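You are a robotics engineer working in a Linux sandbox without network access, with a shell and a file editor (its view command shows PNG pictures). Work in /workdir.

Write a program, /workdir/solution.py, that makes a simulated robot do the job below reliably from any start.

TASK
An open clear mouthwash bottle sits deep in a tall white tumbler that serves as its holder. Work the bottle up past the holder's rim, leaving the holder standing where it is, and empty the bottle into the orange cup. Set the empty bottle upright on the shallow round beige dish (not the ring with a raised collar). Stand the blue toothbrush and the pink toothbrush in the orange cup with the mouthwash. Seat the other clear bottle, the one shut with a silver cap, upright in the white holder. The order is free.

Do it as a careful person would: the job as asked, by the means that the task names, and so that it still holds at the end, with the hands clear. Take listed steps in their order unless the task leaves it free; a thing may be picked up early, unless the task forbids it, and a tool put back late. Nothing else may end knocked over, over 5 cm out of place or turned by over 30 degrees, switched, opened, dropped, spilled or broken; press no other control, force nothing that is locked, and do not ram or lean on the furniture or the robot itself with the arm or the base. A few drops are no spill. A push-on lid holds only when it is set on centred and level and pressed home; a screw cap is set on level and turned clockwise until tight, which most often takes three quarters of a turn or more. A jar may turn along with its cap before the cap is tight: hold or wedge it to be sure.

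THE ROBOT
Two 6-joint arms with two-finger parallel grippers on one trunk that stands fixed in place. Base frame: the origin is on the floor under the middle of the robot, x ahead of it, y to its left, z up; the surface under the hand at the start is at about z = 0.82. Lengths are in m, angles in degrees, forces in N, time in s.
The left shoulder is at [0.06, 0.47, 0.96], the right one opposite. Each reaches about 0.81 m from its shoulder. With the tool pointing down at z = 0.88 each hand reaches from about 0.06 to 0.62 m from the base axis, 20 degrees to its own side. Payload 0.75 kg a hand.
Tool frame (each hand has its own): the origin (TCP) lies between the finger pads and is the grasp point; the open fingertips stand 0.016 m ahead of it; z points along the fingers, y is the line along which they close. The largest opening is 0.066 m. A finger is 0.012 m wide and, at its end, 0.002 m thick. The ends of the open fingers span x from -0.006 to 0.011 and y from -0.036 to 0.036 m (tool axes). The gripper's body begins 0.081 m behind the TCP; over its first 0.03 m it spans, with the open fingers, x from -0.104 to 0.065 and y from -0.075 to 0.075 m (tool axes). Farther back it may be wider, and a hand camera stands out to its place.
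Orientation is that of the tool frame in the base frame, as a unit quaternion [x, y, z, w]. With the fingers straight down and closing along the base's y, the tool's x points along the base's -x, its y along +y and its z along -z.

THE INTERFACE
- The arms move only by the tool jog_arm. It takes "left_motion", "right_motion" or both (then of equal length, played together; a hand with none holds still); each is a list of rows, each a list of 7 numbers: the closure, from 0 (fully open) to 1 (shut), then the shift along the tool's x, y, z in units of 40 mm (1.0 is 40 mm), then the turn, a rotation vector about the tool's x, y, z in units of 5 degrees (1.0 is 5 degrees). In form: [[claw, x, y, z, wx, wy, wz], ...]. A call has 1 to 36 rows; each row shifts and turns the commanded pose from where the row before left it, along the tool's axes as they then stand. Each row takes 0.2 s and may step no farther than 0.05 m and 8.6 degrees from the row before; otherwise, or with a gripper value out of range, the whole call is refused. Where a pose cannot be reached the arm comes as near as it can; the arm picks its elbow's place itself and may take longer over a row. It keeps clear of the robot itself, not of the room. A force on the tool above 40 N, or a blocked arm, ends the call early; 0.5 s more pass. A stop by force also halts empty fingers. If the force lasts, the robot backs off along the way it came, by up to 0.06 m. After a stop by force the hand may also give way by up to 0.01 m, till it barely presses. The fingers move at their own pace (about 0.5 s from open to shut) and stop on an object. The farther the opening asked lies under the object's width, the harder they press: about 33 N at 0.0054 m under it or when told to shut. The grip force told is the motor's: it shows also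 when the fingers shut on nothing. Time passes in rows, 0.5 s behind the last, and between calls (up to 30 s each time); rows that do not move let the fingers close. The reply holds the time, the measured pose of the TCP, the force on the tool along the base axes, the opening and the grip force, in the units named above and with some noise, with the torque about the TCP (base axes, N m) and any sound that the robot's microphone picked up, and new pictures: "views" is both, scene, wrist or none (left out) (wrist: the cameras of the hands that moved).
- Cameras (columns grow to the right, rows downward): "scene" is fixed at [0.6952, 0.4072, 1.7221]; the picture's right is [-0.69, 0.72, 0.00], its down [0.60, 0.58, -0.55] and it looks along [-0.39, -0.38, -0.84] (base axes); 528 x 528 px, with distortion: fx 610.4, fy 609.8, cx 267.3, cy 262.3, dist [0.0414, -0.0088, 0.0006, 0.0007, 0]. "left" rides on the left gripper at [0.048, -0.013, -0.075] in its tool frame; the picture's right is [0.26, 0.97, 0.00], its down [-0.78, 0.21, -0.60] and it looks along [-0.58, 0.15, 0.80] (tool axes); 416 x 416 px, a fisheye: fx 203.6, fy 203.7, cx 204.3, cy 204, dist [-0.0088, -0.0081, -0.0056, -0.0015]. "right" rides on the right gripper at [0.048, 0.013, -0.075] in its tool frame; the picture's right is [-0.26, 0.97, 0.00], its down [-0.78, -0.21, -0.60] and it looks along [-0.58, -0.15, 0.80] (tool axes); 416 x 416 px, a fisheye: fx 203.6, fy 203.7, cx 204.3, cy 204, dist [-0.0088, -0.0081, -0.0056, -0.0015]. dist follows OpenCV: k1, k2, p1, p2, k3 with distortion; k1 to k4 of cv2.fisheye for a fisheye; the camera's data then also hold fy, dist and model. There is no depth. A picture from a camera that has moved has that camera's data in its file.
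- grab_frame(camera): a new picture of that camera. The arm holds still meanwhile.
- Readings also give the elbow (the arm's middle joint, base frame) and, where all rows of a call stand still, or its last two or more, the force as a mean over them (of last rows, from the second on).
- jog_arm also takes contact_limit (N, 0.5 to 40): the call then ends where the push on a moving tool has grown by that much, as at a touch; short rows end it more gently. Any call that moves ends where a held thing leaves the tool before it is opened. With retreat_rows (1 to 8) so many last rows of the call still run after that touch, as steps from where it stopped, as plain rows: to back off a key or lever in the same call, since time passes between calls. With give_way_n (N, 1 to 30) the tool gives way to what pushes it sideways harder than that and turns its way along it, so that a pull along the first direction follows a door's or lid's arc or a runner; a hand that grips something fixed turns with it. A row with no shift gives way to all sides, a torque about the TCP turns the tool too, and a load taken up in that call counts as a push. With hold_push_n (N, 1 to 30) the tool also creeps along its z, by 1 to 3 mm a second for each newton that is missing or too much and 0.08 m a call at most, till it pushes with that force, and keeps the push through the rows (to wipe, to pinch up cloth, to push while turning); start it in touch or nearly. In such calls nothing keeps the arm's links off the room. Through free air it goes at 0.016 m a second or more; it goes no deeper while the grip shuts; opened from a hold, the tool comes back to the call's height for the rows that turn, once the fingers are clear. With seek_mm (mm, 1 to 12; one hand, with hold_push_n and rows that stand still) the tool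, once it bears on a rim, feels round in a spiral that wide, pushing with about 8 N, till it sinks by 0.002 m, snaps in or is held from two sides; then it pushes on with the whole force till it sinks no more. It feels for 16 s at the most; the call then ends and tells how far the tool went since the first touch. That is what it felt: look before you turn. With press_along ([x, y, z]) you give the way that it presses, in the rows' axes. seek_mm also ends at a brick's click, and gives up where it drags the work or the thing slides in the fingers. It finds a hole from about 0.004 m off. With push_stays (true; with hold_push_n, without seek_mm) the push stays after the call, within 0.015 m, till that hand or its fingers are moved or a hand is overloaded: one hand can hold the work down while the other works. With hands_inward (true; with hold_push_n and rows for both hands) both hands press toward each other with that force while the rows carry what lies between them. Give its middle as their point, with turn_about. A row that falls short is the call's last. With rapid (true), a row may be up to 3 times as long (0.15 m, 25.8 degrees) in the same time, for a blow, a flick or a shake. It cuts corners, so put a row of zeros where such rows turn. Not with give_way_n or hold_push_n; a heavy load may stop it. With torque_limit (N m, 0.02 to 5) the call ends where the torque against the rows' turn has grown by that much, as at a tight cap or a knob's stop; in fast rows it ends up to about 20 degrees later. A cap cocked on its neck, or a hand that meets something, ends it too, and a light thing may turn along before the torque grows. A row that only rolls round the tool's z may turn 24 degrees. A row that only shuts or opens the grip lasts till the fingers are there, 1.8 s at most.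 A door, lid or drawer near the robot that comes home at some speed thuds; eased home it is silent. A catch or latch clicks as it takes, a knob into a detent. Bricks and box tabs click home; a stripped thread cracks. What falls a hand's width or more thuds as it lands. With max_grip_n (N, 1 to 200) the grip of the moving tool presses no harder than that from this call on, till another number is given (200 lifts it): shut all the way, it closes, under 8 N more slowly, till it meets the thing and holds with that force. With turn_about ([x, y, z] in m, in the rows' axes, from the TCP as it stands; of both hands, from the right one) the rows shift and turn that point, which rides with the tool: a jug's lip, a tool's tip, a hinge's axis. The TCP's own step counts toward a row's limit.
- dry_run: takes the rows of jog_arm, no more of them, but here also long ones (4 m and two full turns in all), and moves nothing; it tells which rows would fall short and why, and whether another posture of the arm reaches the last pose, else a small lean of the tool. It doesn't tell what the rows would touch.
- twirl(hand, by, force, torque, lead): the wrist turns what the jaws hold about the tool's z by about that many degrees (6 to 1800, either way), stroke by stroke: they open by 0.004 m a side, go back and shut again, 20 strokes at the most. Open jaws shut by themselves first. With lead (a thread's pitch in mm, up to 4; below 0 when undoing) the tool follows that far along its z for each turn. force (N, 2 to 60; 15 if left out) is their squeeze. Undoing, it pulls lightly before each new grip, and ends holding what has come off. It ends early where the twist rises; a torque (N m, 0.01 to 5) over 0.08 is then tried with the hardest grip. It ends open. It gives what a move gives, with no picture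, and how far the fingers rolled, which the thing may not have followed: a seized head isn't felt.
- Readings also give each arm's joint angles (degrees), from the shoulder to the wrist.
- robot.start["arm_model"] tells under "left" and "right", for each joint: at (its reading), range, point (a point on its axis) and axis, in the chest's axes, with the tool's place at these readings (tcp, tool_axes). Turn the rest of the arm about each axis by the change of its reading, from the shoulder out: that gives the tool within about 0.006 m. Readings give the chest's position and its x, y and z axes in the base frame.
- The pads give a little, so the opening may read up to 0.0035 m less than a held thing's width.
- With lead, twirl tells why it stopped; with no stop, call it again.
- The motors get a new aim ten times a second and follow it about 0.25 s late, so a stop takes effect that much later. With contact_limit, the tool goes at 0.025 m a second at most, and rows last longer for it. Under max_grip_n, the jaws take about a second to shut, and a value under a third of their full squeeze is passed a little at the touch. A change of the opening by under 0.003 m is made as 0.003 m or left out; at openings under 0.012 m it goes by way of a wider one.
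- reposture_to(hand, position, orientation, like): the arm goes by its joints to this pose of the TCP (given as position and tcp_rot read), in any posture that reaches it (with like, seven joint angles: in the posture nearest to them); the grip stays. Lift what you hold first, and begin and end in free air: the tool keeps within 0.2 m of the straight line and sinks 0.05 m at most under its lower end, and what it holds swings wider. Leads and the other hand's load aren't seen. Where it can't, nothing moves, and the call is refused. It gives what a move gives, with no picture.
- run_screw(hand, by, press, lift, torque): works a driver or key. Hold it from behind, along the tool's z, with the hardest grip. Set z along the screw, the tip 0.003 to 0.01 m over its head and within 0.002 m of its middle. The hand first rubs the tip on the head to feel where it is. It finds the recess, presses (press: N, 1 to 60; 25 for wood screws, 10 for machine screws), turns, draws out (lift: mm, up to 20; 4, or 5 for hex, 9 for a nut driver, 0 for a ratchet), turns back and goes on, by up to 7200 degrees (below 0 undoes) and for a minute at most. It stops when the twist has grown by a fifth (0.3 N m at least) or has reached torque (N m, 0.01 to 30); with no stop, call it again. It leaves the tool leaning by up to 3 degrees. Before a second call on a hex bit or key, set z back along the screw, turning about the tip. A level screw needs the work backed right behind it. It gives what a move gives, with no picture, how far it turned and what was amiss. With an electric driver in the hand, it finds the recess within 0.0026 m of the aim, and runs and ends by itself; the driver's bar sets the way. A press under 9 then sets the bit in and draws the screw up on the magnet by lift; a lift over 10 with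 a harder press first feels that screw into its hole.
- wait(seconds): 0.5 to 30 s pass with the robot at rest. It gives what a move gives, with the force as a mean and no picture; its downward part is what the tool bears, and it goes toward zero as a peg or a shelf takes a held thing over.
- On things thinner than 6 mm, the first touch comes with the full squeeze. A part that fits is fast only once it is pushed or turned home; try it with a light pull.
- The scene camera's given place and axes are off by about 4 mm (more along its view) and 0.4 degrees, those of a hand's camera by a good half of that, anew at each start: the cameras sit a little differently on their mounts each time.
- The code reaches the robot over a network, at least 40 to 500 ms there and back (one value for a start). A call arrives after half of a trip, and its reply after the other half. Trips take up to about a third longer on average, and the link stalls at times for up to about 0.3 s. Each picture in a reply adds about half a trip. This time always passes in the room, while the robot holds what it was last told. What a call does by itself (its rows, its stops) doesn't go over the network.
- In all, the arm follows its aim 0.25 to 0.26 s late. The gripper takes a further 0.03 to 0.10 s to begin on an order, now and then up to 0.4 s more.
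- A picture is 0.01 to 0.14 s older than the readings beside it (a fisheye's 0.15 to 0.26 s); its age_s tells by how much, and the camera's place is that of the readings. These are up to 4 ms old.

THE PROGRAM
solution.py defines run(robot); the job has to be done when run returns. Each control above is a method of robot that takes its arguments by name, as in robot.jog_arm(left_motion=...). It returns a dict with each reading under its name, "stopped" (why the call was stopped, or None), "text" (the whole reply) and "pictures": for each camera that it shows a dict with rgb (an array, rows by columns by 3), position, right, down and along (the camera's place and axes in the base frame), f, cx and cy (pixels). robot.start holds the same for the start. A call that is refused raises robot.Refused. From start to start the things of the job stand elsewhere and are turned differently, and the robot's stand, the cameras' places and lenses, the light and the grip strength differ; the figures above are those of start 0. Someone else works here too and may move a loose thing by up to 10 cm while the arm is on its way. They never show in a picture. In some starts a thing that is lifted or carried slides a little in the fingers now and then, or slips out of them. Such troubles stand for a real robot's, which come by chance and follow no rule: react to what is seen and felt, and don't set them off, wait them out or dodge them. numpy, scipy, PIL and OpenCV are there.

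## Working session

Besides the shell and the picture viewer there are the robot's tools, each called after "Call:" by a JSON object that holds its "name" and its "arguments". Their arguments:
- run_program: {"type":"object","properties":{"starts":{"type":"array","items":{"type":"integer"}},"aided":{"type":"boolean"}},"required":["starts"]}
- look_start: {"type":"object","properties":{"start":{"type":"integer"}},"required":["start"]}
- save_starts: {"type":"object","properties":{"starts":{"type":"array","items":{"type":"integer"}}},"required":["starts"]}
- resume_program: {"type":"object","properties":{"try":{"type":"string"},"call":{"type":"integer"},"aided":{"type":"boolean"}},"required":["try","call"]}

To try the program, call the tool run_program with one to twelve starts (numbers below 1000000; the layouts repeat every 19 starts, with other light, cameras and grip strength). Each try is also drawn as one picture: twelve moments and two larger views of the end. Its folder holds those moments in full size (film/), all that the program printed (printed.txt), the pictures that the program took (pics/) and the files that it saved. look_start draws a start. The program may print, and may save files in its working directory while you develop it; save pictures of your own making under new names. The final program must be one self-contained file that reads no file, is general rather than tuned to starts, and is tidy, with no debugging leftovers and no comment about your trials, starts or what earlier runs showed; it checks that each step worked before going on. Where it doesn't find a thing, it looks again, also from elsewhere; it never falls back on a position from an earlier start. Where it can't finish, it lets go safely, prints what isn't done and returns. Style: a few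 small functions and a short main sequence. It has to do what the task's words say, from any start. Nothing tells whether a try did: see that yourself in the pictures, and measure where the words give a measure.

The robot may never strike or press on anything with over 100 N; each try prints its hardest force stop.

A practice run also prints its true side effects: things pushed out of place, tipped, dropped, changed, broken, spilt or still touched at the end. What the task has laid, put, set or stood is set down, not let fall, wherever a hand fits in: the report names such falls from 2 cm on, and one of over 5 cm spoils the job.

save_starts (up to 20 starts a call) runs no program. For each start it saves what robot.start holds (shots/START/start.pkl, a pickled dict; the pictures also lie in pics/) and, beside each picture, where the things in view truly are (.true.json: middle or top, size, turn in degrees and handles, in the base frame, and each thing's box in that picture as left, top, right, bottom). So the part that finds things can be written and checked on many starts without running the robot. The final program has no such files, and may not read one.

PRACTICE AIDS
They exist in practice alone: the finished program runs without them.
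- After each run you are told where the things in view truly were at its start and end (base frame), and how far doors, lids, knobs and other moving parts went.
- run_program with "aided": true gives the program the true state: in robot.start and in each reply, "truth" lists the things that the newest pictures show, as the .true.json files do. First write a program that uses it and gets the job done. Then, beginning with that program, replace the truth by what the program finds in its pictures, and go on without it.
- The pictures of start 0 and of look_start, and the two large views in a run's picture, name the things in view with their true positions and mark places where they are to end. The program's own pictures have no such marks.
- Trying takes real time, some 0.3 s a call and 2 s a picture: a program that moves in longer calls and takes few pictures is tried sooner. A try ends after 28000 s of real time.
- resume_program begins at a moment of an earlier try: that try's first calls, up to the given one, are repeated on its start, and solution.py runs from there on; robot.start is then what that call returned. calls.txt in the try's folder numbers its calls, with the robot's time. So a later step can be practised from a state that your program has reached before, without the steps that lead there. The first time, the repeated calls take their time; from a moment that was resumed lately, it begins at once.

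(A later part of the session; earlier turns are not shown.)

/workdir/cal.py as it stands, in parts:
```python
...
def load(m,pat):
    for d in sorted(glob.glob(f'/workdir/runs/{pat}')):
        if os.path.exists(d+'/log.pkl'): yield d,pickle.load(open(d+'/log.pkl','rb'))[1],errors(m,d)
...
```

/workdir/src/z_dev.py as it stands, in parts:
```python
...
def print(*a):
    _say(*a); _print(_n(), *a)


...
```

```bash
cd /workdir && cat src/c_arm.py src/d_plan.py
```

```text
# ---------------------------------------------------------------- moving

FRICTION = np.array([0.12, 0.45, 0.33, 0.2, 0.28, 0.15])  # how far an unloaded joint trails its aim
SAG_PER_NM = np.array([0.0, 0.165, 0.085, 0.8, 0.27, 0.8])
PARKED = np.array([0.0, -15, 95, 0, 75, 0])

Held = namedtuple("Held", "name width taken_at")


def sag(side, q):
    """How far each joint gives under the arm's own weight."""
    def energy(angles):
        position, axes = forward(side, angles)
        return 8.0 * (turn_y(angles[1]) @ UPPER_ARM)[2] + 14.0 * position[2] - 8.9 * HAND_LENGTH * axes[2, 2]

    return SAG_PER_NM * np.array([energy(q) - energy(q + step) for step in np.eye(6)]) / np.radians(1)


class Arm:
    """One arm, steered by its true joint angles."""

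    def __init__(self, robot, side, errors):
        self.robot, self.side, self.errors = robot, side, errors
        self.closure, self.held, self.dropped = 0.0, None, set()
        self.lead, self.trim = np.zeros(6), np.zeros(6)
        self.note(robot.start)
        self.aim, self.sent = self.joints, forward(side, self.read)

    def note(self, reply):
        self.reply, self.read = reply, read_joints(reply, self.side)

    @property
    def joints(self):
        return self.read + self.errors[self.side][6:]

    @property
    def pose(self):
        return forward(self.side, self.joints)

    @property
    def target(self):
        return forward(self.side, self.aim)

    @property
    def width(self):
        return self.reply[self.side + "_width"]

    def order(self, q):
        """The joint angles to ask for so that the arm comes to q."""
        self.lead = np.clip(self.lead + 10 * (q - self.aim), -1, 1)
        self.aim, give = q, sag(self.side, q)
        return q - self.errors[self.side][6:] - give + self.lead * (FRICTION + np.abs(give) / 2) + self.trim

    def travel(self, q):
        """Go through free air to the joint angles q."""
        start, self.trim = self.aim, np.zeros(6)
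        asked = self.order(q)
        position, axes = forward(self.side, asked)
        try:
            self.note(self.robot.reposture_to(
                hand=self.side, position=position.tolist(), orientation=Rotation.from_matrix(axes).as_quat().tolist(),
                like=np.insert(asked * JOINT_SIGN[self.side], 2, 0).tolist()))
            self.sent = position, axes
        except self.robot.Refused:
            self.aim = start
            self.follow(start + np.outer(eased(np.abs(q - start).max() / 4), q - start))
        self.check()

    def follow(self, path, views="none"):
        """Jog along a path of joint angles."""
        rows = []
        for q in path:
            (p0, r0), (p1, r1) = self.sent, forward(self.side, self.order(q))
            turn = Rotation.from_matrix(r0.T @ r1).as_rotvec()
            count = int(max(np.linalg.norm(p1 - p0) / 0.045, np.degrees(np.linalg.norm(turn)) / 8)) + 1
            for k in range(count):
                axes = r0 @ Rotation.from_rotvec(turn * k / count).as_matrix()
                rows.append([self.closure, *(axes.T @ (p1 - p0) / count / 0.04), *(np.degrees(turn) / count / 5)])
            self.sent = p1, r1
        for chunk in np.array_split(np.array(rows), (len(rows) + 35) // 36):
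            self.note(self.robot.jog_arm(**{self.side + "_motion": chunk.tolist()}, views=views))
            self.check()

    def check(self):
        """Raise if the last call was cut short or the fingers have lost what they held."""
        lost = self.held and abs(self.width - self.held.width) > 0.005
        if lost:
            self.dropped.add(self.held.name)
            self.held = None
        if self.reply["stopped"] or any("out of reach" in key for key in self.reply):
            self.aim, self.sent, self.lead = self.joints, forward(self.side, self.read), np.zeros(6)
            raise Trouble(f"the {self.side} arm was stopped: {self.reply['stopped'] or 'out of reach'}")
        if lost:
            raise Trouble(f"the {self.side} hand lost its hold")

    def settle(self, within=0.0025):
        """Take out what is left between the aim and the readings."""
        goal = self.aim
        for _ in range(3):
            if np.linalg.norm(self.target[0] - self.pose[0]) < within:
                return
            miss = goal - self.joints
            self.trim = np.clip(self.trim + miss * np.where(miss * self.lead > 0, 0.9, 0.3), -1, 1)
            self.aim = self.joints
            self.follow([goal] * 2)

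    def run_through(self, poses):
        path = joint_path(self.side, poses, self.aim)
        if path is None or joint_room(path) < 0:
            raise Trouble(f"the {self.side} arm can't go that way")
        self.follow(path)

    def move(self, *corners, step=0.018):
        """Go along straight lines through the corner poses."""
        self.run_through(straight(self.target, *corners, step=step))

    def grip(self, name, width):
        """Shut the fingers on a thing that should be about this wide; tell whether it is."""
        self.closure = 1.0
        self.follow([self.aim] * 2)
        if abs(self.width - width) < 0.003:
            self.held = Held(name, self.width, self.aim)
            self.dropped.discard(name)
        return self.held is not None

    def release(self, closure=0.0):
        self.closure, self.held = closure, None
        self.follow([self.aim] * 2)

    def touch_down(self, pose, above, step=0.003):
        """Sink from above a pose in small steps till the hand no longer follows, then stop pushing."""
        self.move(raised(pose, above + 0.015), step=0.012)
        self.settle()
        self.move(raised(pose, above), step=0.006)
        for height in np.arange(above, -0.012, -step) - step:
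            before = self.pose[0][2]
            self.move(raised(pose, height))
            if before - self.pose[0][2] < 0.3 * step and self.pose[0][2] - self.target[0][2] > step:
                self.follow([self.joints])
                return
        raise Trouble(f"the {self.side} hand found nothing to rest on")

    def back_off(self):
        """Open the fingers unless they hold something, and rise clear of the things."""
        if not self.held:
            self.release()
        for _ in range(7):
            path = joint_path(self.side, straight(self.target, raised(self.target, 0.04), step=0.01), self.aim)
            if self.target[0][2] > TABLE + 0.26 or path is None or joint_room(path) < 0:
                return
            self.follow(path)

    def put_back(self):
        """Set what is held down where it was taken."""
        _, width, q = self.held
        pose = forward(self.side, q)
        self.travel(joint_path(self.side, straight(pose, raised(pose, 0.16)), q)[-1])
        self.touch_down(pose, 0.02)
        self.release(max(0.6 - width / 0.04, 0))
        self.move(raised(self.target, 0.03), step=0.01)

    def look(self):
        self.follow([self.aim], views="wrist")
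        return View(self.reply, self.side, self.errors)


def viewpoint(side, target, distance, pitch, swing=0, roll=0):
    """Joint angles that show the target above the fingers; swing turns the hand off the arm's plane."""
    for pitch in range(pitch, 30, -5):
        axes = facing(heading_of(target - SHOULDER[side]) + swing, pitch, roll)
        position = target - axes @ (MOUNT[side][0] + distance * np.array([-0.2, 0, 0.98]))
        for q in postures(side, position, axes):
            if joint_room(q) > 4:
                return q
    raise Trouble(f"the {side} hand can't look there")


# ---------------------------------------------------------------- planning

def box(*spans):
    """Points that fill a box."""
    return np.array(list(itertools.product(*(np.linspace(a, b, int((b - a) / 0.022) + 2) for a, b in spans))))


# The gripper's rail, its two camera housings, the wrist and the open fingers (tool frame).
HAND = np.vstack([box((-0.035, 0.035), (-0.075, 0.075), (-0.105, -0.081)),
                  box((-0.104, -0.05), (-0.024, 0.024), (-0.125, -0.081)),
                  box((0.04, 0.065), (-0.03, 0.03), (-0.1, -0.075)),
                  box((-0.03, 0.03), (-0.03, 0.03), (-0.23, -0.12)),
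                  box((-0.025, 0.025), (-0.07, 0.07), (-0.08, -0.06))])
FINGERS = np.array([[0.005, s * y, z] for s in (1, -1) for y, z in ((0.036, 0.016), (0.047, -0.01), (0.06, -0.035))])
PINCH = np.array([0.004, 0.0, 0.009])  # where the fingertips hold a small thing
BULK = {"cup": (0.04, 0.09), "holder": (0.037, 0.098), "dish": (0.05, 0.017),  # radius and height
        "bottle": (0.024, 0.138), "capped": (0.024, 0.126)}

# The open bottle: how it is held from the side for pouring; its mouth and its skin, from its foot.
SIDE_HOLD = Hold(10, -0.078 * UP @ facing(0, 10))
MOUTH = BULK["bottle"][1] * UP
BOTTLE_SKIN = np.array([turn_z(angle) @ [radius, 0, height] for angle in range(0, 360, 45)
                        for height, radius in ((MOUTH[2], 0.013), *((h, 0.024) for h in np.linspace(0, 0.105, 5)))])


def in_hand(hold, points):
    """Where points of the open bottle lie in the tool frame."""
    return hold.foot + points @ facing(0, hold.pitch)


def posed(point, axes, held=PINCH):
    """The tool's pose that brings a point of the tool frame to a point in the room."""
    return point - axes @ held, axes


def swept(poses, points):
    return np.concatenate([position + points @ axes.T for position, axes in poses])


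def crowding(poses, points, feet):
    """How near points that ride on the tool come to the things and the clutter; infinite if too near."""
    cloud = swept(poses, points)
    gaps = [cloud[:, 2] - TABLE - np.where(cloud[:, 0] > 0.5, 0.045, 0.005)]
    for name, foot in feet.items():
        radius, height = BULK[name]
        beside = np.linalg.norm((cloud - foot)[:, :2], axis=1) - radius
        gaps.append(np.hypot(beside.clip(0), (cloud[:, 2] - foot[2] - height).clip(0)))
    gaps = np.min(gaps, axis=1)
    return np.exp(-gaps / 0.015).sum() if gaps.min() > 0.005 else np.inf


def strain(path):
    """How long a joint path is and how near it comes to the joints' ends; infinite if too near."""
    if path is None or joint_room(path) < 3:
        return np.inf
    steps = np.abs(np.diff(path, axis=0))
    return np.exp(-joint_room(path) / 7) + steps.sum() / 4000 + (steps.max() / 25) ** 2


def cheapest(options, what):
    """What follows the cost in the option that costs least."""
    cost, *best = min(options, key=lambda option: option[0], default=(np.inf,))
    if cost == np.inf:
        raise Trouble(f"there is no room to {what}")
    return best


def ways(side, corners, points, feet):
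    """Cost and joint path of each posture in which the arm can go through the corner poses."""
    poses = [corners[0]] + straight(*corners, step=0.03)
    paths = [joint_path(side, poses, q) for q in postures(side, *corners[0])]
    return [(strain(path) + crowding(poses, points, feet), path) for path in paths if path is not None]


def side_grasp(foot, heading, hold=SIDE_HOLD):
    """Poses to take the standing bottle from the side: high behind it, behind it, round it, lifted."""
    grasp = posed(foot, facing(heading, hold.pitch), hold.foot)
    behind = drawn_back(grasp, 0.06)
    return raised(behind, 0.165), behind, grasp, raised(grasp, 0.16)


def pouring(cup, hold, heading, way):
    """Poses that tip the bottle over the cup by rolling the hand, slowly while it flows."""
    poses = []
    for roll in np.r_[0:60:4, 60:161:2]:
        axes = facing(heading, np.interp(roll, [0, 70], [hold.pitch, 27]), way * roll)
        lean = axes @ facing(0, hold.pitch).T @ UP
        tilt = np.degrees(np.arccos(lean[2].clip(-1, 1)))
        height = np.interp(tilt, [0, 30, 55, 90, 135], [0.205, 0.14, 0.078, 0.044, 0.037])
        back = np.interp(tilt, [55, 90, 135], [0.02, 0.015, 0.003]) / max(np.linalg.norm(lean[:2]), 0.3)
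        mouth = cup + (BULK["cup"][1] + height) * UP - back * lean * [1, 1, 0]
        poses.append(posed(mouth, axes, in_hand(hold, MOUTH)))
    return poses


def pour_options(feet, hold):
    """The ways to pour that crowd the other things least, each as that cost and its poses."""
    options, bodies = [], (HAND, FINGERS, in_hand(hold, BOTTLE_SKIN))
    for swing, way in itertools.product(range(-60, 61, 12), (1, -1)):
        poses = pouring(feet["cup"], hold, heading_of(feet["cup"] - SHOULDER["right"]) + swing, way)
        options.append((sum(crowding(poses[::3], points, feet) for points in bodies), poses))
    return sorted(options, key=lambda option: option[0])[:14]


def pours_from(q, options):
    """These ways to pour, with the strain of getting there from the joint angles q added."""
    return [(cost + strain(joint_path("right", straight(forward("right", q), poses[0]) + poses[::2], q)), poses)
            for cost, poses in options]


def side_grasps(foot, feet, hold=SIDE_HOLD):
    """Cost, heading and joint path of each way to take the bottle from the side, or to leave it so."""
    return [(cost, heading, path) for heading in heading_of(foot - SHOULDER["right"]) + np.arange(-60, 61, 10)
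            for cost, path in ways("right", side_grasp(foot, heading, hold), np.vstack([HAND, FINGERS]), feet)
            if cost < np.inf]


def best_side_grasp(foot, feet):
    """Heading and joint path of the side grasp that also leaves a good way to pour."""
    pours = pour_options(feet, SIDE_HOLD)
    return cheapest([(cost + min(more for more, _ in pours_from(path[-1], pours)), heading, path)
                     for cost, heading, path in side_grasps(foot, feet)], "take the bottle from the side and pour")


def over(point, pitch):
    """The right hand's pose to pinch at a point from above."""
    return posed(point, facing(heading_of(point - SHOULDER["right"]), pitch))


def low_route(start, goal, feet):
    """Foot positions that keep a carried bottle as low as the other things allow, from start to goal."""
    t, routes = np.linspace(0, 1, 41)[:, None], []
    aside = turn_z(heading_of(goal - start)) @ [0, 1, 0]
    for bow in np.arange(-0.15, 0.16, 0.03):
        route = start + t * (goal - start) + bow * np.sin(np.pi * t) * aside
        route[:, 2] = TABLE + np.where(route[:, 0] > 0.47, 0.07, 0.04)
        for name, foot in feet.items():
            gap = np.linalg.norm((route - foot)[:, :2], axis=1) - BULK[name][0] - BULK["bottle"][0]
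            route[:, 2] = np.maximum(route[:, 2], foot[2] + BULK[name][1] + 0.022 - 3 * (gap - 0.015).clip(0))
        lengths = np.linalg.norm(np.diff(route, axis=0), axis=1)
        if route[:, 0].min() > min(0.22, start[0], goal[0]) - 0.001:
            routes.append((lengths @ (route[1:, 2] - TABLE) ** 2, route))
    return cheapest(routes, "carry the bottle")[0]


def carrying_pitch(points):
    """The steepest pitch at which the right hand reaches all these points."""
    for pitch in range(75, 40, -5):
        arms = [postures("right", *over(point, pitch))[:1] for point in points]
        if all(q and joint_room(q) > 10 and q[0][2] > 35 for q in arms):
            return pitch
    raise Trouble("the right arm can't reach there")


BRUSH_PITCH, BRUSH_GRIP = 65, 0.088  # how the hand leans over a brush; grip's distance from its end
BRUSH_AXIS = facing(0, BRUSH_PITCH).T @ [-1, 0, 0]
BRUSH_END = np.array([0.005, 0.0, 0.011]) - BRUSH_GRIP * BRUSH_AXIS
HELD_BRUSH = np.vstack([BRUSH_END + np.outer(np.linspace(0, 0.15, 16), BRUSH_AXIS),
                        [[0.005, s * y, z] for s in (1, -1) for y, z in ((0.004, 0.014), (0.012, -0.005))]])


def brush_insertion(cup, heading, aside):
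    """Poses to stand the held brush in the cup, head up: seeing the cup, over it, at its rim, on its floor."""
    axes = facing(heading, 47, 180)
    ends = (-0.15, -0.03, 0.16), (-0.005, aside, 0.175), (-0.005, aside, 0.1), (-0.014, aside, 0.011)
    return [posed(cup + turn_z(heading) @ end, axes, BRUSH_END) for end in ends]


def best_insertion(feet, shafts):
    """Heading, sideways offset and joint path of the roomiest way to bring a brush into the cup."""
    options = []
    for swing, aside in itertools.product(range(-70, 71, 10), (-0.013, 0.013)):
        heading = heading_of(feet["cup"] - SHOULDER["left"]) + swing
        corners = brush_insertion(feet["cup"], heading, aside)
        cloud = swept(straight(*corners, step=0.008), np.vstack([HAND, HELD_BRUSH])) - feet["cup"]
        rubbing = sum(20 * np.exp(-np.linalg.norm(cloud[:, None] - shaft, axis=2).min() / 0.004) for shaft in shafts)
        options += [(cost + rubbing, heading, aside, path) for cost, path in ways("left", corners, HAND, feet)]
    return cheapest(options, "bring a brush into the cup")
```

```bash
cd /workdir && sed -n 78,95p runs/021_start69/calls.txt | cut -c1-260; cat tl.py; python tl.py 021_start69 toothbrush 78 95; cat lg.py; cat src/z_dev.py
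```

```text
78 160.6 s jog_arm
79 163.4 s reposture_to
80 164.5 s jog_arm
81 166.7 s jog_arm
82 167.7 s jog_arm
83 168.9 s jog_arm
84 170.3 s jog_arm
85 171.3 s jog_arm
86 172.2 s jog_arm
87 173.2 s jog_arm
88 174.1 s jog_arm
89 175.5 s jog_arm
90 176.7 s jog_arm
91 178.4 s jog_arm
92 180.2 s jog_arm
93 181.9 s jog_arm
94 183.7 s jog_arm
95 185.5 s jog_arm
"""truth log: tl.py run name-substring [from to]"""
import sys,pickle,glob,numpy as np
s,L=pickle.load(open(glob.glob(f'/workdir/runs/{sys.argv[1]}*/log.pkl')[0],'rb')); last={}
a,b=(int(sys.argv[3]),int(sys.argv[4])) if len(sys.argv)>3 else (0,9999)
for i,(n,k,r) in enumerate(L,1):
    if not isinstance(r,dict) or not a<=i<=b: continue
    for t in r.get('truth',[]):
        if any(w in t['name'] for w in sys.argv[2].split(',')) and 'centre' in t and 'size' in t:
            d={k:v for k,v in t.items() if k not in('name','size','box','boxes','yaw','foot_top_z','pixels')}; key=t['name']+str(t.get('colour',''))
            if str(d) not in last.setdefault(key,[])[-2:]: print(i,t['name'],*d.values()); last[key].append(str(d))
78 toothbrush [0.219, 0.26, 0.825] 90
78 toothbrush [0.364, 0.306, 0.825] 90
78 toothbrush tumbler [0.32, -0.02, 0.869] 0
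"""lg.py run from to side: per-call aim/read"""
import sys,glob,numpy as np,replay,dev
d=glob.glob(f'/workdir/runs/{sys.argv[1]}*')[0]; a,b=int(sys.argv[2]),int(sys.argv[3])
m,R,rec=replay.replay(d)
for r in rec:
    if a<=r['i']<=b:
        s=r['side']; rp=R.L[r['i']-1]; p=m.forward(s,r['q'])[0]
        print(r['i'],s[0],r['call'][:3],len(rp[1].get(s+'_motion',[])),'p',(p*1000).round(),'miss',((p-m.forward(s,r['aim'])[0])*1000).round(1),'F',rp[2][s+'_force'],'w',r['w'],r['lead'][1:3].round(1),'STOP' if rp[2]['stopped'] else '')


import pickle, traceback
np.set_printoptions(precision=2, suppress=True, linewidth=200)


class Logged:
    def __init__(self, robot):
        self._r, self.start, self.Refused, self.log = robot, robot.start, robot.Refused, []

    def __getattr__(self, name):
        def call(**k):
            try:
                r = getattr(self._r, name)(**k)
            except self._r.Refused as e:
                print('refused', name, e)
                self.log.append((name, k, str(e)))
                raise
            self.log.append((name, k, r))
            return r
        return call


_run = run
W = [None]
def _n(): return len(W[0].log)
_notes = []
def _say(*a): _notes.append(f"{_n()} " + " ".join(map(str, a)))
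def _wrap(name, show):
    f = globals()[name]
    def g(*a, **k):
        r = f(*a, **k); _say(show(a, r)); return r
    globals()[name] = g
_wrap('sight', lambda a, r: f'{a[0].camera[0]} {a[1]} {((r.foot - a[2]) * 1000).round(1)} s{r.support:.2f}')
_wrap('find', lambda a, r: f'find {a[1]} {r if r is None else (r[:2] * 1000).round()}')
_wrap('find_hold', lambda a, r: f'hold {r and (round(r.pitch), (facing(0, r.pitch) @ r.foot * 1000).round())}')
_wrap('find_lying_brush', lambda a, r: f'brush {a[1]} {r and ((r[0][:2] * 1000).round(), round(heading_of(r[1])))} h{a[0].pose()[0][2] - TABLE:.2f}')
_wrap('holds_liquid', lambda a, r: f'liquid {r}')
def _after(name):
    f = getattr(Arm, name)
    def g(self, *a, **k):
        r = f(self, *a, **k); _say(name, self.width, ((self.pose[0] - (a[0] if name == 'touch_down' else self.target)[0]) * 1000).round(1)); return r
    setattr(Arm, name, g)
_after('grip'); _after('release'); _after('touch_down')
_print = print
def print(*a):
    _say(*a); _print(_n(), *a)


def run(robot):
    w = W[0] = Logged(robot)
    try:
        _run(w)
    except Exception:
        print(traceback.format_exc()[-500:])
    pickle.dump((robot.start, w.log), open('log.pkl', 'wb'))
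    open('notes.txt', 'w').write('\n'.join(_notes) + '\n')
```

```bash
cd /workdir && cat src/a_kin.py src/b_see.py
```

```text
"""Empty the mouthwash into the cup, stand the toothbrushes in it and swap the two bottles.

The arms' readings are some degrees off, so the robot first works out its joint offsets and
camera mounts from its own pictures. Everything after that is planned in the corrected frame,
and each thing is measured again from close by just before it is touched.
Lengths are in metres, angles in degrees.
"""
import itertools
from collections import Counter, namedtuple
from functools import partial

import cv2
import numpy as np
from scipy.ndimage import map_coordinates
from scipy.spatial.transform import Rotation

TABLE = 0.82
WORK_AREA = (np.array([0.17, -0.52]), np.array([0.56, 0.44]))
BRUSH_AREA = (np.array([0.15, -0.2]), np.array([0.56, 0.52]))
UP = np.array([0.0, 0.0, 1.0])


class Trouble(Exception):
    """A step did not go as it should."""


# ---------------------------------------------------------------- kinematics

SHOULDER = {"right": np.array([0.06, -0.47, 0.96]), "left": np.array([0.06, 0.47, 0.96])}
JOINT_SIGN = {"right": np.ones(6), "left": np.array([-1, 1, 1, -1, 1, -1])}
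JOINT_LOW = np.array([-175, -104, 2, -175, -105, -175])
JOINT_HIGH = np.array([175, 70, 178, 175, 126, 175])
UPPER_ARM, FOREARM, HAND_LENGTH = np.array([0.06, 0.0, 0.3]), 0.3, 0.2


def turn_y(angle):
    c, s = np.cos(np.radians(angle)), np.sin(np.radians(angle))
    return np.array([[c, 0, s], [0, 1, 0], [-s, 0, c]])


def turn_z(angle):
    c, s = np.cos(np.radians(angle)), np.sin(np.radians(angle))
    return np.array([[c, -s, 0], [s, c, 0], [0, 0, 1]])


def facing(heading, pitch, roll=0):
    """Tool axes with the fingers toward a heading, pitched down from level and then rolled."""
    return turn_z(heading) @ turn_y(90 + pitch) @ turn_z(roll)


def heading_of(vector):
    return np.degrees(np.arctan2(vector[1], vector[0]))


def raised(pose, height):
    return pose[0] + height * UP, pose[1]


def drawn_back(pose, distance):
    return pose[0] - distance * pose[1][:, 2], pose[1]


def forward(side, q):
    """Position and axes of the tool at the joint angles q."""
    upper = turn_z(q[0]) @ turn_y(q[1])
    fore = upper @ turn_y(q[2])
    axes = fore @ turn_z(q[3]) @ turn_y(q[4]) @ turn_z(q[5])
    return SHOULDER[side] + upper @ UPPER_ARM + FOREARM * fore[:, 2] + HAND_LENGTH * axes[:, 2], axes


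def postures(side, position, axes):
    """The joint angles that reach a pose, with the wrist bent down and up; none if too far."""
    wrist = position - HAND_LENGTH * axes[:, 2] - SHOULDER[side]
    span, upper = np.linalg.norm(wrist), np.linalg.norm(UPPER_ARM)
    if not 0.05 < span < upper + FOREARM:
        return []
    crank = np.arctan2(UPPER_ARM[0], UPPER_ARM[2])
    at_shoulder = np.arccos((upper ** 2 + span ** 2 - FOREARM ** 2) / (2 * upper * span))
    at_elbow = np.arccos((upper ** 2 + FOREARM ** 2 - span ** 2) / (2 * upper * FOREARM))
    arm = [heading_of(wrist), np.degrees(np.arccos(wrist[2] / span) - at_shoulder - crank),
           np.degrees(np.pi - at_elbow + crank)]
    w = (turn_z(arm[0]) @ turn_y(arm[1] + arm[2])).T @ axes
    return [np.r_[arm, np.degrees([np.arctan2(s * w[1, 2], s * w[0, 2]), s * np.arccos(w[2, 2].clip(-1, 1)),
                                   np.arctan2(s * w[2, 1], -s * w[2, 0])])] for s in (1, -1)]


def joint_path(side, poses, q):
    """Joint angles along the poses, going on smoothly from q; None if that can't be done."""
    path = []
    for pose in poses:
        options = [p for p in postures(side, *pose) if np.abs(p - q).max() < 30]
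        if not options:
            return None
        q = options[0]
        path.append(q)


def joint_room(path):
    """Least distance of a path from the joints' ends and from the straight, singular wrist."""
    path = np.atleast_2d(path)
    return min((path - JOINT_LOW).min(), (JOINT_HIGH - path).min(), np.abs(path[:, 4]).min() - 8)


def posture(side, pose):
    """The joint angles that reach a pose with the most room to spare."""
    best = max(postures(side, *pose), key=joint_room, default=None)
    if best is None or joint_room(best) < 2:
        raise Trouble(f"the {side} arm can't reach there")
    return best


def eased(count):
    """Fractions of a move that starts and ends gently."""
    t = np.linspace(0, 1, int(np.ceil(max(count, 1))) + 1)[1:]
    return t - 0.1 * np.sin(2 * np.pi * t)


def straight(*corners, step=0.018):
    """Poses along straight lines through the corner poses, the first one left out."""
    poses = []
    for (p0, r0), (p1, r1) in zip(corners, corners[1:]):
        turn = Rotation.from_matrix(r0.T @ r1).as_rotvec()
        count = max(np.linalg.norm(p1 - p0) / step, np.degrees(np.linalg.norm(turn)) / 4)
        poses += [(p0 + t * (p1 - p0), r0 @ Rotation.from_rotvec(t * turn).as_matrix()) for t in eased(count)]
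    return poses


def along(points, step):
    """Points along a line of points, starting and ending gently, the first one left out."""
    lengths = np.r_[0, np.cumsum(np.linalg.norm(np.diff(points, axis=0), axis=1))]
    marks = lengths[-1] * eased(lengths[-1] / step)
    return np.column_stack([np.interp(marks, lengths, column) for column in np.transpose(points)])


def read_joints(reply, side):
    """The motors' angles, taken from the tool's pose, which is given more finely."""
    coarse = np.delete(reply[side + "_joint angles"], 2) * JOINT_SIGN[side]
    axes = Rotation.from_quat(reply[side + "_tcp_rot"]).as_matrix()
    fine = joint_path(side, [(np.array(reply[side + "_position"]), axes)], coarse)
    return coarse if fine is None else coarse + (fine[0] - coarse).clip(-0.3, 0.3)

# ---------------------------------------------------------------- seeing

# Round things: their parts as (colour channel, profile of radius and height above the foot).
# A profile of one point is a ring; with a negative radius it is the edge of a hole.
BLUER, REDDER, DARKER, BRIGHT_RING, GREY_RING, FINGER = range(6)
SHAPES = {
    "cup": [(REDDER, [(0.0314, 0.0), (0.0395, 0.090)])],
    "holder": [(BLUER, [(0.028, 0.025), (0.0362, 0.098)]), (BRIGHT_RING, [(0.0346, 0.0975)])],
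    "dish": [(BLUER, [(0.044, 0.0), (0.050, 0.017)]), (BRIGHT_RING, [(0.048, 0.0155)])],
    "bottle": [(BLUER, [(-0.0103, 0.122)]), (BRIGHT_RING, [(0.012, 0.122)]), (BLUER, [(0.024, 0.02), (0.024, 0.105)])],
    "capped": [(DARKER, [(0.0134, 0.125)])],
    "held": [(BLUER, [(0.022, 0.0), (0.024, 0.003), (0.024, 0.105)]), (GREY_RING, [(0.012, 0.122)])],
}
SHOWS = {"bottle": 0.72}  # only so much of the clear bottle's outline ever shows
# A toothbrush's end, shoulders and tip: how far along and across it they lie, and how its colour drops there.
BRUSH_EDGES = np.array([(0.0, 0.0, -1), (0.099, 0.004, 0.5), (0.099, -0.004, 0.5), (0.156, 0.0, 1)])
# Corners of an open finger's outline near its tip, and the hand cameras' mounts (tool frame).
FINGER_OUTLINE = np.array([[0.0146, 0.0447, -0.010], [0.0095, 0.033, 0.016],
                           [-0.0007, 0.033, 0.016], [-0.0125, 0.036, -0.020]])
MOUNT = {side: (np.array([0.0478, 0.0127 * s, -0.075]), turn_z(14.83 * s) @ turn_y(-36.67) @ turn_z(90))
         for side, s in (("right", 1), ("left", -1))}
# Likely size of a camera's errors: shift (m), turn (rad) and its arm's joint offsets (degrees).
ERROR_SIZE = {"scene": np.r_[[0.005] * 3, [0.006] * 3],
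              "right": np.r_[[0.002] * 3, [0.003] * 3, 1.5, 1.5, 1.5, 3, 3, 3]}
ERROR_SIZE["left"] = ERROR_SIZE["right"]

SEEN, FAINT = 0.55, 0.35  # the share of a thing's outline that has to show; the same where it is expected

Edges = namedtuple("Edges", "points pixels normals")
Sighting = namedtuple("Sighting", "view name foot support edges")
Hold = namedtuple("Hold", "pitch foot")  # the hand's pitch with the bottle upright; its foot in the tool frame


class View:
    """One picture, where it was taken from, and its colours as they differ from the wood."""

    def __init__(self, reply, camera, errors):
        self.camera, self.errors, self.picture = camera, errors, reply["pictures"][camera]
        self.joints = None if camera == "scene" else read_joints(reply, camera)
        self.rgb = cv2.GaussianBlur(self.picture["rgb"].astype(np.float32), (0, 0), 0.6)
        red, green, blue = cv2.split(self.rgb)
        spots = self.project(table_grid(*WORK_AREA, 0.008))
        wood = np.array([sample(plane, spots) for plane in (red, green, blue)])
        wood = wood[:, (wood[0] > 70) & (wood[0] > wood[2])]
        self.wood = np.median(wood / wood[0], axis=1) if wood.size else np.array([1, 0.88, 0.7])
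        self.washed_out = np.mean(self.rgb.min(axis=2) > 245) > 0.15
        light = cv2.GaussianBlur(red, (0, 0), 8) + 30
        dark = -self.rgb.mean(axis=2) / light / 4
        ring = 1.5 * (blue - cv2.GaussianBlur(blue, (0, 0), 1.5)) / (cv2.GaussianBlur(blue, (0, 0), 6) + 30)
        band = 1.5 * cv2.GaussianBlur(cv2.morphologyEx(blue, cv2.MORPH_BLACKHAT, np.ones((9, 9))), (0, 0), 1.2) / light
        bluer = (blue - self.wood[2] * red) / light
        planes = [bluer, -bluer if self.washed_out else (self.wood[1] * red - green) / light, dark, ring, band]
        self.channels = [np.where(blind_parts(self.rgb), np.nan, plane) for plane in planes] + [dark]

    def mount(self, errors):
        """The camera's place and axes on its hand, or in the room for the scene camera."""
        if self.joints is None:
            eye = np.array(self.picture["position"])
            axes = np.column_stack([self.picture[key] for key in ("right", "down", "along")])
        else:
            eye, axes = MOUNT[self.camera]
        return eye + errors[:3], Rotation.from_rotvec(errors[3:6]).as_matrix() @ axes

    def pose(self, errors=None):
        """The camera's place and axes in the room."""
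        errors = self.errors[self.camera] if errors is None else errors
        eye, axes = self.mount(errors)
        if self.joints is None:
            return eye, axes
        position, tool = forward(self.camera, self.joints + errors[6:])
        return position + tool @ eye, tool @ axes

    def project(self, points, pose=None):
        eye, axes = pose or self.pose()
        x, y, z = np.moveaxis((points - eye) @ axes, -1, 0)
        k = self.picture["dist"]
        if self.picture["model"] == "fisheye":
            radius = np.hypot(x, y) + 1e-12
            angle = np.minimum(np.arctan2(radius, z), 1.45)
            scale = angle * np.polyval([*k[::-1], 1], angle ** 2) / radius
            x, y = x * scale, y * scale
        else:
            x, y = x / np.maximum(z, 1e-3), y / np.maximum(z, 1e-3)
            square = np.minimum(x * x + y * y, 2)
            scale = np.polyval([k[4], k[1], k[0], 1], square)
            x, y = (x * scale + 2 * k[2] * x * y + k[3] * (square + 2 * x * x),
                    y * scale + 2 * k[3] * x * y + k[2] * (square + 2 * y * y))
        return np.stack([self.picture["cx"] + self.picture["f"] * x, self.picture["cy"] + self.picture["fy"] * y], -1)


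def blind_parts(rgb):
    """The black that reaches in from the picture's edge: its corners, the fingers, the arms."""
    black = np.pad(rgb.max(axis=2) < 35, 1, constant_values=True).astype(np.uint8)
    labels = cv2.connectedComponents(black)[1]
    return cv2.dilate((labels == labels[0, 0]).astype(np.uint8), np.ones((5, 5)))[1:-1, 1:-1] > 0


def sample(plane, pixels):
    return map_coordinates(plane, [pixels[..., 1], pixels[..., 0]], order=1, cval=np.nan)


def table_grid(low, high, step, height=TABLE):
    x, y = np.meshgrid(np.arange(low[0], high[0], step), np.arange(low[1], high[1], step), indexing="ij")
    return np.stack([x, y, np.full_like(x, height)], -1)


def unit(vectors):
    return vectors / np.linalg.norm(vectors, axis=-1, keepdims=True)


def part_outline(profile, eye):
    """Outline of a convex round part seen from eye: radius, height, angle and outward normal."""
    if len(profile) == 1:
        return np.array([(*profile[0], a, 1, 0) for a in np.linspace(0, 2 * np.pi, 36, endpoint=False)])
    corners = np.array([(0, profile[0][1]), *profile, (0, profile[-1][1])])
    sides = np.diff(corners, axis=0)
    normals = unit(sides[:, ::-1] * [1, -1])
    distance = np.hypot(eye[0], eye[1]) + 1e-9
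    lean = normals[:, 1] * eye[2] - (normals * corners[:-1]).sum(axis=1)
    rows = []
    for k in range(1, len(sides)):
        angles = np.linspace(0, 2 * np.pi, int(16 + 700 * corners[k, 0]), endpoint=False)
        below, above = (normals[j, 0] * distance * np.cos(angles) + lean[j] for j in (k - 1, k))
        rim = below * above < 0
        normal = unit(np.outer(np.abs(above[rim]), normals[k - 1]) + np.outer(np.abs(below[rim]), normals[k]))
        rows += [(*corners[k], a, *n) for a, n in zip(angles[rim], normal)]
        if abs(lean[k]) < normals[k, 0] * distance:
            angle = np.arccos(-lean[k] / (normals[k, 0] * distance))
            shown = np.linalg.norm(np.cross(unit(eye), UP)) * np.linalg.norm(sides[k])
            count = int(np.ceil(shown / 0.006))
            rows += [(*(corners[k] + (i + 0.5) / count * sides[k]), a, *normals[k])
                     for i in range(count) for a in (angle, -angle)]
    return np.array(rows)


def outline(name, eye):
    """Points (from the foot), outward normals and channels of a thing's outline seen from eye."""
    parts = [(channel, part_outline(profile, eye)) for channel, profile in SHAPES[name]]
    radius, height, angle, out, up = np.vstack([rows for _, rows in parts]).T
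    angle = angle + np.arctan2(eye[1], eye[0])
    cos, sin = np.cos(angle), np.sin(angle)
    return (np.column_stack([radius * cos, radius * sin, height]), np.column_stack([out * cos, out * sin, up]),
            np.concatenate([np.full(len(rows), channel) for channel, rows in parts]))


def contrast(view, channels, inside, outside):
    """How much each outline point stands out as it should; points lie along the first axis."""
    result = np.zeros(inside.shape[:-1])
    for channel in set(channels):
        mine, plane = channels == channel, view.channels[channel]
        a, b = inside[mine], outside[mine]
        if channel in (BRIGHT_RING, GREY_RING):
            result[mine] = np.max([sample(plane, a + t * (b - a)) for t in (0.25, 0.5, 0.75)], axis=0)
        else:
            result[mine] = sample(plane, a) - sample(plane, b)
    return np.nan_to_num(result)


def match(view, name, feet, pose=None):
    """How well the picture shows the thing at each foot position of a grid."""
    pose = pose or view.pose()
    scores = np.zeros(feet.shape[:2])
    for i, j in itertools.product(range(0, feet.shape[0], 14), range(0, feet.shape[1], 14)):
        block = feet[i:i + 14, j:j + 14]
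        points, normals, channels = outline(name, pose[0] - block.mean(axis=(0, 1)))
        inside, outside = (view.project((points + gap * normals)[::2, None, None] + block, pose)
                           for gap in (-0.003, 0.003))
        scores[i:i + 14, j:j + 14] = np.tanh(contrast(view, channels[::2], inside, outside) / 0.07).mean(axis=0)
    return scores


def trace(view, points, tangents, channels, pose, reach):
    """The strongest edge within reach pixels of each outline point, and which are clear ones."""
    pixels = view.project(points, pose)
    along = unit(view.project(points + 1e-4 * tangents, pose) - pixels)
    normals = along[:, ::-1] * [-1, 1]
    steps = np.arange(-reach, reach + 0.1, 0.25)
    line = pixels[:, None] + steps[:, None] * normals[:, None]
    strength = np.mean([contrast(view, channels, line + (k * along - normals)[:, None],
                                 line + (k * along + normals)[:, None]) for k in (-1, 0, 1)], axis=0)
    best, peak = strength.argmax(axis=1), strength.max(axis=1)
    weight = (strength - 0.7 * peak[:, None]).clip(0) * (np.abs(steps - steps[best, None]) < 1.6) + 1e-12
    shift = (weight * steps).sum(axis=1) / weight.sum(axis=1)
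    clear = (peak > 0.02) & (best > 0) & (best < len(steps) - 1)
    return Edges(points[clear], (pixels + shift[:, None] * normals)[clear], normals[clear])


def misfit(view, edges, pose, foot=0):
    """Distance in pixels from each traced edge to its outline point."""
    return ((view.project(edges.points + foot, pose) - edges.pixels) * edges.normals).sum(axis=1)


def robust_fit(misses, x, likely, doubt, rounds=8):
    """The x that makes most misses (pixels) small while it stays near the likely one."""
    for _ in range(rounds):
        miss = misses(x)
        if not miss.size:
            break
        slopes = np.column_stack([misses(x + step) - miss for step in 1e-3 * np.diag(doubt)]) * 1e3
        weighted = slopes.T / (1 + (miss / max(0.6, 1.5 * np.median(np.abs(miss)))) ** 2)
        x = x - np.linalg.solve(weighted @ slopes + np.eye(len(x)), weighted @ miss + (x - likely) / doubt) * doubt
    return x


def measure(view, name, foot, height_doubt=0.001):
    """Fit the thing's outline to the picture, starting from a foot within a few millimetres."""
    pose, first = view.pose(), foot
    pixel = np.linalg.norm(foot + 0.05 * UP - pose[0]) / view.picture["f"]
    for reach in (0.005, 0.003, 0.002):
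        points, normals, channels = outline(name, pose[0] - foot)
        tangents = unit(np.cross(points + foot - pose[0], normals))
        edges = trace(view, points + foot, -tangents, channels, pose, max(round(reach / pixel), 2))
        edges = edges._replace(points=edges.points - foot)
        foot = robust_fit(lambda f: misfit(view, edges, pose, f), foot, first, [0.02, 0.02, height_doubt])
    good = np.abs(misfit(view, edges, pose, foot)) < 0.9
    support = good.sum() / len(points) / SHOWS.get(name, 1)
    return Sighting(view, name, foot, support, Edges(*(column[good] for column in edges)))


def search(views, name, low, high, height=TABLE, taken=()):
    """The foot position within a rectangle, and off the taken places, that the views agree on."""
    feet = table_grid(low, high, 0.004, height)
    scores = np.sum([match(view, name, feet).clip(0) ** 2 for view in views], axis=0)
    for place in taken:
        scores[np.linalg.norm((feet - place)[..., :2], axis=-1) < 0.05] = -1
    return feet[np.unravel_index(scores.argmax(), scores.shape)]


def sight(view, name, near):
    """The thing as this view shows it close to a place."""
    return measure(view, name, search([view], name, near[:2] - 0.016, near[:2] + 0.017, near[2]))


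def find(views, name, taken, height=TABLE):
    """The foot of a thing that at least two views show at the same place; None if there is none."""
    foot = search(views, name, *WORK_AREA, height, taken)
    feet = [s.foot[:2] for s in (measure(view, name, foot) for view in views) if s.support > SEEN]
    return np.r_[np.median(feet, axis=0), TABLE] if len(feet) >= 2 else None


def find_hold(view):
    """How the open bottle sits in a side grip, fitted from several first guesses; None if unseen."""
    eye, axes = view.mount(view.errors[view.camera])

    def from_foot(x):
        """The camera as seen from the bottle, given the bottle's foot and the hand's pitch."""
        return facing(0, x[3]) @ eye - x[:3], facing(0, x[3]) @ axes

    fits = []
    for pitch, top in itertools.product(range(-2, 27, 4), (0.06, 0.08, 0.1)):
        ahead, below = np.meshgrid(np.arange(-0.008, 0.009, 0.002), top + np.arange(0, 0.027, 0.002))
        feet = np.stack([ahead, 0 * ahead, -below], -1)
        scores = match(view, "held", feet, from_foot(np.r_[0, 0, 0, pitch]))
        x = first = np.r_[feet.reshape(-1, 3)[scores.argmax()], pitch]
        for reach in (12, 6, 3):
            points, normals, channels = outline("held", from_foot(x)[0])
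            edges = trace(view, points, unit(np.cross(normals, points - from_foot(x)[0])), channels, from_foot(x), reach)
            x = robust_fit(lambda y: misfit(view, edges, from_foot(y)), x, first, [0.005, 0.002, 0.005, 5], rounds=4)
        fits.append((np.sum(np.abs(misfit(view, edges, from_foot(x))) < 1.5) / len(points), *x))
    support, *foot, pitch = max(fits)
    return Hold(pitch, facing(0, pitch).T @ foot) if support > 0.45 else None


def holds_liquid(view, cup):
    """Whether a look from above shows a pale surface in the cup rather than its orange floor."""
    pixels = view.project(cup + [turn_z(a) @ [r, 0, 0.09] for r in (0.008, 0.016, 0.024) for a in range(0, 360, 15)])
    red, _, blue = (sample(plane, pixels) for plane in cv2.split(view.rgb / view.wood))
    return np.mean(blue / (red + 10) > 0.5) > 0.15


def finger_edges(view):
    """The outline of the open fingers in a hand camera's picture (points in the tool frame)."""
    rows = [(a + t * (b - a), s * (b - a)) for s in (1, -1)
            for a, b, count in zip(FINGER_OUTLINE[:-1] * [1, s, 1], FINGER_OUTLINE[1:] * [1, s, 1], (8, 3, 8))
            for t in np.linspace(0, 1, count + 2)[1:-1]]
    points, tangents = (np.array(column) for column in zip(*rows))
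    errors = np.zeros(6)
    for reach in (10, 5, 2):
        edges = trace(view, points, unit(tangents), np.full(len(points), FINGER), view.mount(errors), reach)
        errors = robust_fit(lambda e: misfit(view, edges, view.mount(e)), errors, 0, 3 * ERROR_SIZE["right"][:6])
    return edges


def fit_errors(sightings, fingers, errors):
    """Put right the cameras' and joints' errors so that all sightings and finger outlines agree."""
    names = sorted({s.name for s in sightings})
    places = [np.median([s.foot[:2] for s in sightings if s.name == name], axis=0) for name in names]
    cuts = np.cumsum([len(size) for size in ERROR_SIZE.values()])

    def misses(x):
        *parts, xy = np.split(x, cuts)
        trial = dict(zip(ERROR_SIZE, parts))
        feet = {name: np.r_[place, TABLE] for name, place in zip(names, xy.reshape(-1, 2))}
        poses = {view: view.pose(trial[view.camera]) for view in {s.view for s in sightings}}
        return np.concatenate([misfit(s.view, s.edges, poses[s.view], feet[s.name]) for s in sightings]
                              + [3 * misfit(view, edges, view.mount(trial[view.camera])) for view, edges in fingers])

    doubt = np.concatenate([*ERROR_SIZE.values(), np.ones(2 * len(names))]) / 3
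    x = robust_fit(misses, np.concatenate([*errors.values(), *places]), np.r_[np.zeros(cuts[-1]), np.ravel(places)],
                   doubt, rounds=15)
    errors.update(zip(ERROR_SIZE, np.split(x, cuts)))
    return {name: np.r_[place, TABLE] for name, place in zip(names, x[cuts[-1]:].reshape(-1, 2))}


def calibrate(views, errors):
    """Work out the errors, first by the cup, which each view finds alone, then by all round things."""
    fingers = [(view, finger_edges(view)) for view in views if view.camera != "scene"]
    cup = search(views, "cup", *WORK_AREA)[:2]
    sightings = [measure(view, "cup", search([view], "cup", cup - 0.055, cup + 0.055), 0.02) for view in views]
    fit_errors([s for s in sightings if s.support > SEEN], fingers, errors)
    feet = {name: search(views, name, *WORK_AREA) for name in ("cup", "holder", "dish", "capped")}
    for _ in range(2):
        sightings = [measure(view, name, foot, 0.003) for view in views for name, foot in feet.items()]
        sightings = [s for s in sightings if s.support > (FAINT if s.view.washed_out else SEEN)]
        feet = fit_errors(sightings, fingers, errors)
    seen = Counter(s.view.camera for s in sightings)
    if min(seen["left"], seen["right"]) < 6:
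        raise Trouble("the pictures of the table don't agree")


def tint(view, colour, points):
    """How much the picture shows a toothbrush's colour at points in the room."""
    pixels = view.project(points)
    red, green, blue = (np.log(np.nan_to_num(sample(plane, pixels)) + 12) for plane in cv2.split(view.rgb / view.wood))
    if colour == "blue":
        return blue - (red + green) / 2 - 0.25
    return np.minimum(np.minimum(red, blue) - green, red - blue + 0.33)


def fit_brush(view, colour, middle, way):
    """Slide a toothbrush's edges along a line; gives the best score, the handle's end there and the way."""
    ends = middle - np.outer(np.arange(0.035, 0.1, 0.001), way)
    edges = ends[:, None, None] + (BRUSH_EDGES[:, :2] @ [way, np.cross(UP, way)])[:, None]
    gaps = np.outer(np.arange(0.001, 0.008, 0.001), way)
    before, after = (tint(view, colour, edges + s * gaps).clip(0).mean(axis=2) for s in (-1, 1))
    scores = (before - after) @ BRUSH_EDGES[:, 2]
    return scores.max(), ends[scores.argmax()], way


def find_lying_brush(view, colour):
    """The end of a lying toothbrush's handle and its direction toward the head; None if unseen."""
    grid = table_grid(*BRUSH_AREA, 0.001, TABLE + 0.005)
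    shade = cv2.GaussianBlur(tint(view, colour, grid), (0, 0), 1)
    count, labels, stats, _ = cv2.connectedComponentsWithStats((shade > 0.12).astype(np.uint8))
    for label in sorted(range(1, count), key=lambda k: -stats[k, cv2.CC_STAT_AREA])[:12]:
        points, weights = grid[labels == label], shade[labels == label] - 0.1
        middle = np.average(points, axis=0, weights=weights)
        spreads, directions = np.linalg.eigh((points - middle).T * weights @ (points - middle) / weights.sum())
        if 0.06 < np.ptp(points @ directions[:, 2]) < 0.175 and spreads[1] < 0.0045 ** 2:
            fits = [fit_brush(view, colour, middle, way) for way in (directions[:, 2], -directions[:, 2])]
            score, end, way = max(fits, key=lambda fit: fit[0])
            if score > 0.85 * (weights.mean() + 0.1):
                return end, way
    return None


def find_standing_brush(view, colour, cup):
    """Points along a toothbrush that leans in the cup, taken from the cup's foot; None if unseen."""
    ends, rims = np.array([(turn_z(lean + skew) @ [-0.024, 0, 0.008], turn_z(lean) @ [0.033, 0, 0.092])
                           for lean in range(0, 360, 2) for skew in range(-80, 81, 8)]).swapaxes(0, 1)
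    shafts = ends + np.linspace(0, 0.145, 30)[:, None, None] * unit(rims - ends)
    shown = (tint(view, colour, cup + shafts[14:]) / 0.2).clip(0, 1).mean(axis=0)
    enough = 0.62 if colour == "pink" else 0.4  # the filled cup itself looks a little pink
    return shafts[:, shown.argmax()] if shown.max() > enough else None
```

```bash
cd /workdir && cat replay.py | head -60; python lg.py 021_start69 79 92 2>&1 | tail -30; python - <<'E'
import pickle,glob
s,L=pickle.load(open('/workdir/runs/021_start69/log.pkl','rb'))
for i in range(80,92):
    n,k,r=L[i-1]
    print(i,n,len(k.get('left_motion',[])),r['left_position'],r['left_force'],r['left_width'],r['stopped'])
print(L[88][1]); print(L[88][2]['text'][:1200])
E
```

```text
"""Re-run a try's own solution.py on its logged replies."""
import sys,pickle,glob,os,numpy as np,fake
class End(BaseException): pass
class Replay:
    Refused=fake.Refused
    def __init__(s,d): s.start,s.L=pickle.load(open(d+'/log.pkl','rb')); s.i=0
    def __getattr__(s,name):
        def call(**k):
            if s.i>=len(s.L) or s.L[s.i][0]!=name: raise End()
            r=s.L[s.i][2]; s.i+=1
            if isinstance(r,str): raise fake.Refused(r)
            return r
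        return call
def replay(d,hook=None,src=None):
    m=fake.load(src or d+'/solution.py'); R=Replay(d); m.W[0]=type('w',(),{'log':property(lambda _:[0]*R.i)})(); rec=[]
    m.print=lambda *a:None
    note=m.Arm.note
    def n(self,r):
        note(self,r)
        if hasattr(self,'aim'): rec.append(dict(i=R.i,side=self.side,aim=self.aim.copy(),lead=self.lead.copy(),trim=self.trim.copy(),q=self.joints.copy(),w=self.width,c=self.closure,call=R.L[R.i-1][0]))
    m.Arm.note=n
    if hook: hook(m,R)
    try: m._run(R)
    except (End,fake.Refused,m.Trouble): pass
    return m,R,rec
79 l rep 0 p [215. 269. 927.] miss [-0.5 -0.8  0.2] F [0.1, -1.8, 8.6] w 0.066 [1. 1.] 
80 l jog 1 p [215. 270. 927.] miss [-0.4 -0.4 -0.2] F [-1.2, -1.4, 7.7] w 0.066 [1. 1.] 
81 l jog 6 p [217. 269. 866.] miss [ 0.3  0.3 -0.6] F [0.8, -2.2, 9.4] w 0.066 [1. 1.] 
82 l jog 1 p [217. 269. 866.] miss [ 0.2  0.5 -1. ] F [0.2, -0.6, 8.5] w 0.066 [1. 1.] 
83 l jog 1 p [217. 270. 860.] miss [0.7 1.4 0.1] F [1.9, 0.4, 9.2] w 0.0329 [1. 1.] 
84 l jog 3 p [217. 270. 845.] miss [0.3 1.  0.1] F [3.7, -0.3, 9.2] w 0.0329 [1. 1.] 
85 l jog 1 p [217. 270. 844.] miss [0.7 1.  0.5] F [2.7, 0.3, 7.7] w 0.0329 [1. 1.] 
86 l jog 1 p [217. 269. 841.] miss [0.5 1.  0.2] F [2.5, 0.3, 8.2] w 0.0329 [1. 1.] 
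87 l jog 1 p [217. 269. 840.] miss [0.6 1.  0.5] F [3.0, 0.2, 8.8] w 0.0329 [1. 1.] 
88 l jog 1 p [217. 270. 838.] miss [0.7 1.1 1.2] F [-1.4, 6.8, 17.3] w 0.0325 [1. 1.] 
89 l jog 1 p [217. 270. 838.] miss [0.7 1.4 3. ] F [-4.2, 1.0, 0.7] w 0.0325 [1. 1.] STOP
90 l jog 2 p [218. 270. 838.] miss [ 0.2 -0.3  0.4] F [0.1, -0.9, -4.2] w 0.0654 [0. 0.] 
91 l jog 5 p [218. 269. 879.] miss [ 0.7 -1.2  0.8] F [-1.3, -1.8, -13.0] w 0.0654 [-1. -1.] 
92 l jog 5 p [220. 269. 918.] miss [ 2.3 -1.1  0. ] F [1.8, -1.8, -13.1] w 0.0654 [-1. -1.] 
80 jog_arm 1 [0.2128, 0.27, 0.926] [-1.2, -1.4, 7.7] 0.066 None
81 jog_arm 6 [0.2136, 0.2674, 0.8656] [0.8, -2.2, 9.4] 0.066 None
82 jog_arm 1 [0.2135, 0.2676, 0.8652] [0.2, -0.6, 8.5] 0.066 None
83 jog_arm 1 [0.2138, 0.2682, 0.8593] [1.9, 0.4, 9.2] 0.0329 None
84 jog_arm 3 [0.2131, 0.2673, 0.8444] [3.7, -0.3, 9.2] 0.0329 None
85 jog_arm 1 [0.2134, 0.2672, 0.8428] [2.7, 0.3, 7.7] 0.0329 None
86 jog_arm 1 [0.2132, 0.267, 0.8405] [2.5, 0.3, 8.2] 0.0329 None
87 jog_arm 1 [0.2132, 0.2669, 0.8388] [3.0, 0.2, 8.8] 0.0329 None
88 jog_arm 1 [0.2133, 0.267, 0.8375] [-1.4, 6.8, 17.3] 0.0325 None
89 jog_arm 1 [0.2133, 0.2671, 0.8374] [-4.2, 1.0, 0.7] 0.0325 stopped in row 1 (left hand): the force on the tool passed its limit at 53 N (the readings are from after the stop); the commanded pose is now the measured one
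90 jog_arm 2 [0.2135, 0.2669, 0.8377] [0.1, -0.9, -4.2] 0.0654 None
91 jog_arm 5 [0.215, 0.2676, 0.878] [-1.3, -1.8, -13.0] 0.0654 None
{'left_motion': [[0.5, 0.019247550496375835, -0.003102047333138649, 0.045729304658994996, 0.003491162818410962, -0.0038095196742431387, 0.0013083698441204198]], 'views': 'none'}
t: 175.5
left_position: [0.2133, 0.2671, 0.8374]
left_tcp_rot: [0.651, 0.729, -0.13, 0.168]
left_force: [-4.2, 1.0, 0.7]
left_torque: [-0.02, -0.35, 0.27]
left_width: 0.0325
left_grip_force: 0.0
left_joint angles: [41.3, -8.9, 0.0, 154.0, 45.2, 21.1, -82.9]
left_elbow: [0.0701, 0.462, 1.266]
right_position: [0.4196, -0.4728, 1.133]
right_tcp_rot: [-0.024, 0.979, -0.017, 0.202]
right_force: [-7.2, 1.5, -8.1]
right_torque: [-0.08, -0.41, -0.02]
right_width: 0.066
right_grip_force: 0.0
right_joint angles: [0.4, -14.0, 0.0, 94.2, -1.6, 76.6, -2.4]
right_elbow: [0.0448, -0.47, 1.2649]
left joints allow a turn about the tool's z of: [90.0, -260.0]
chest position: [-0.0002, 0.0001, 0.9601]
chest axes: [[1.0, -0.0001, 0.0002], [0.0001, 1.0, 0.0001], [-0.0002, -0.0001, 1.0]]
stops so far: 1, the hardest at 53 N
stopped in row 1 (left hand): the force on the tool passed its limit at 53 N (the readings are from after the stop); the commanded pose is now the measured one
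```

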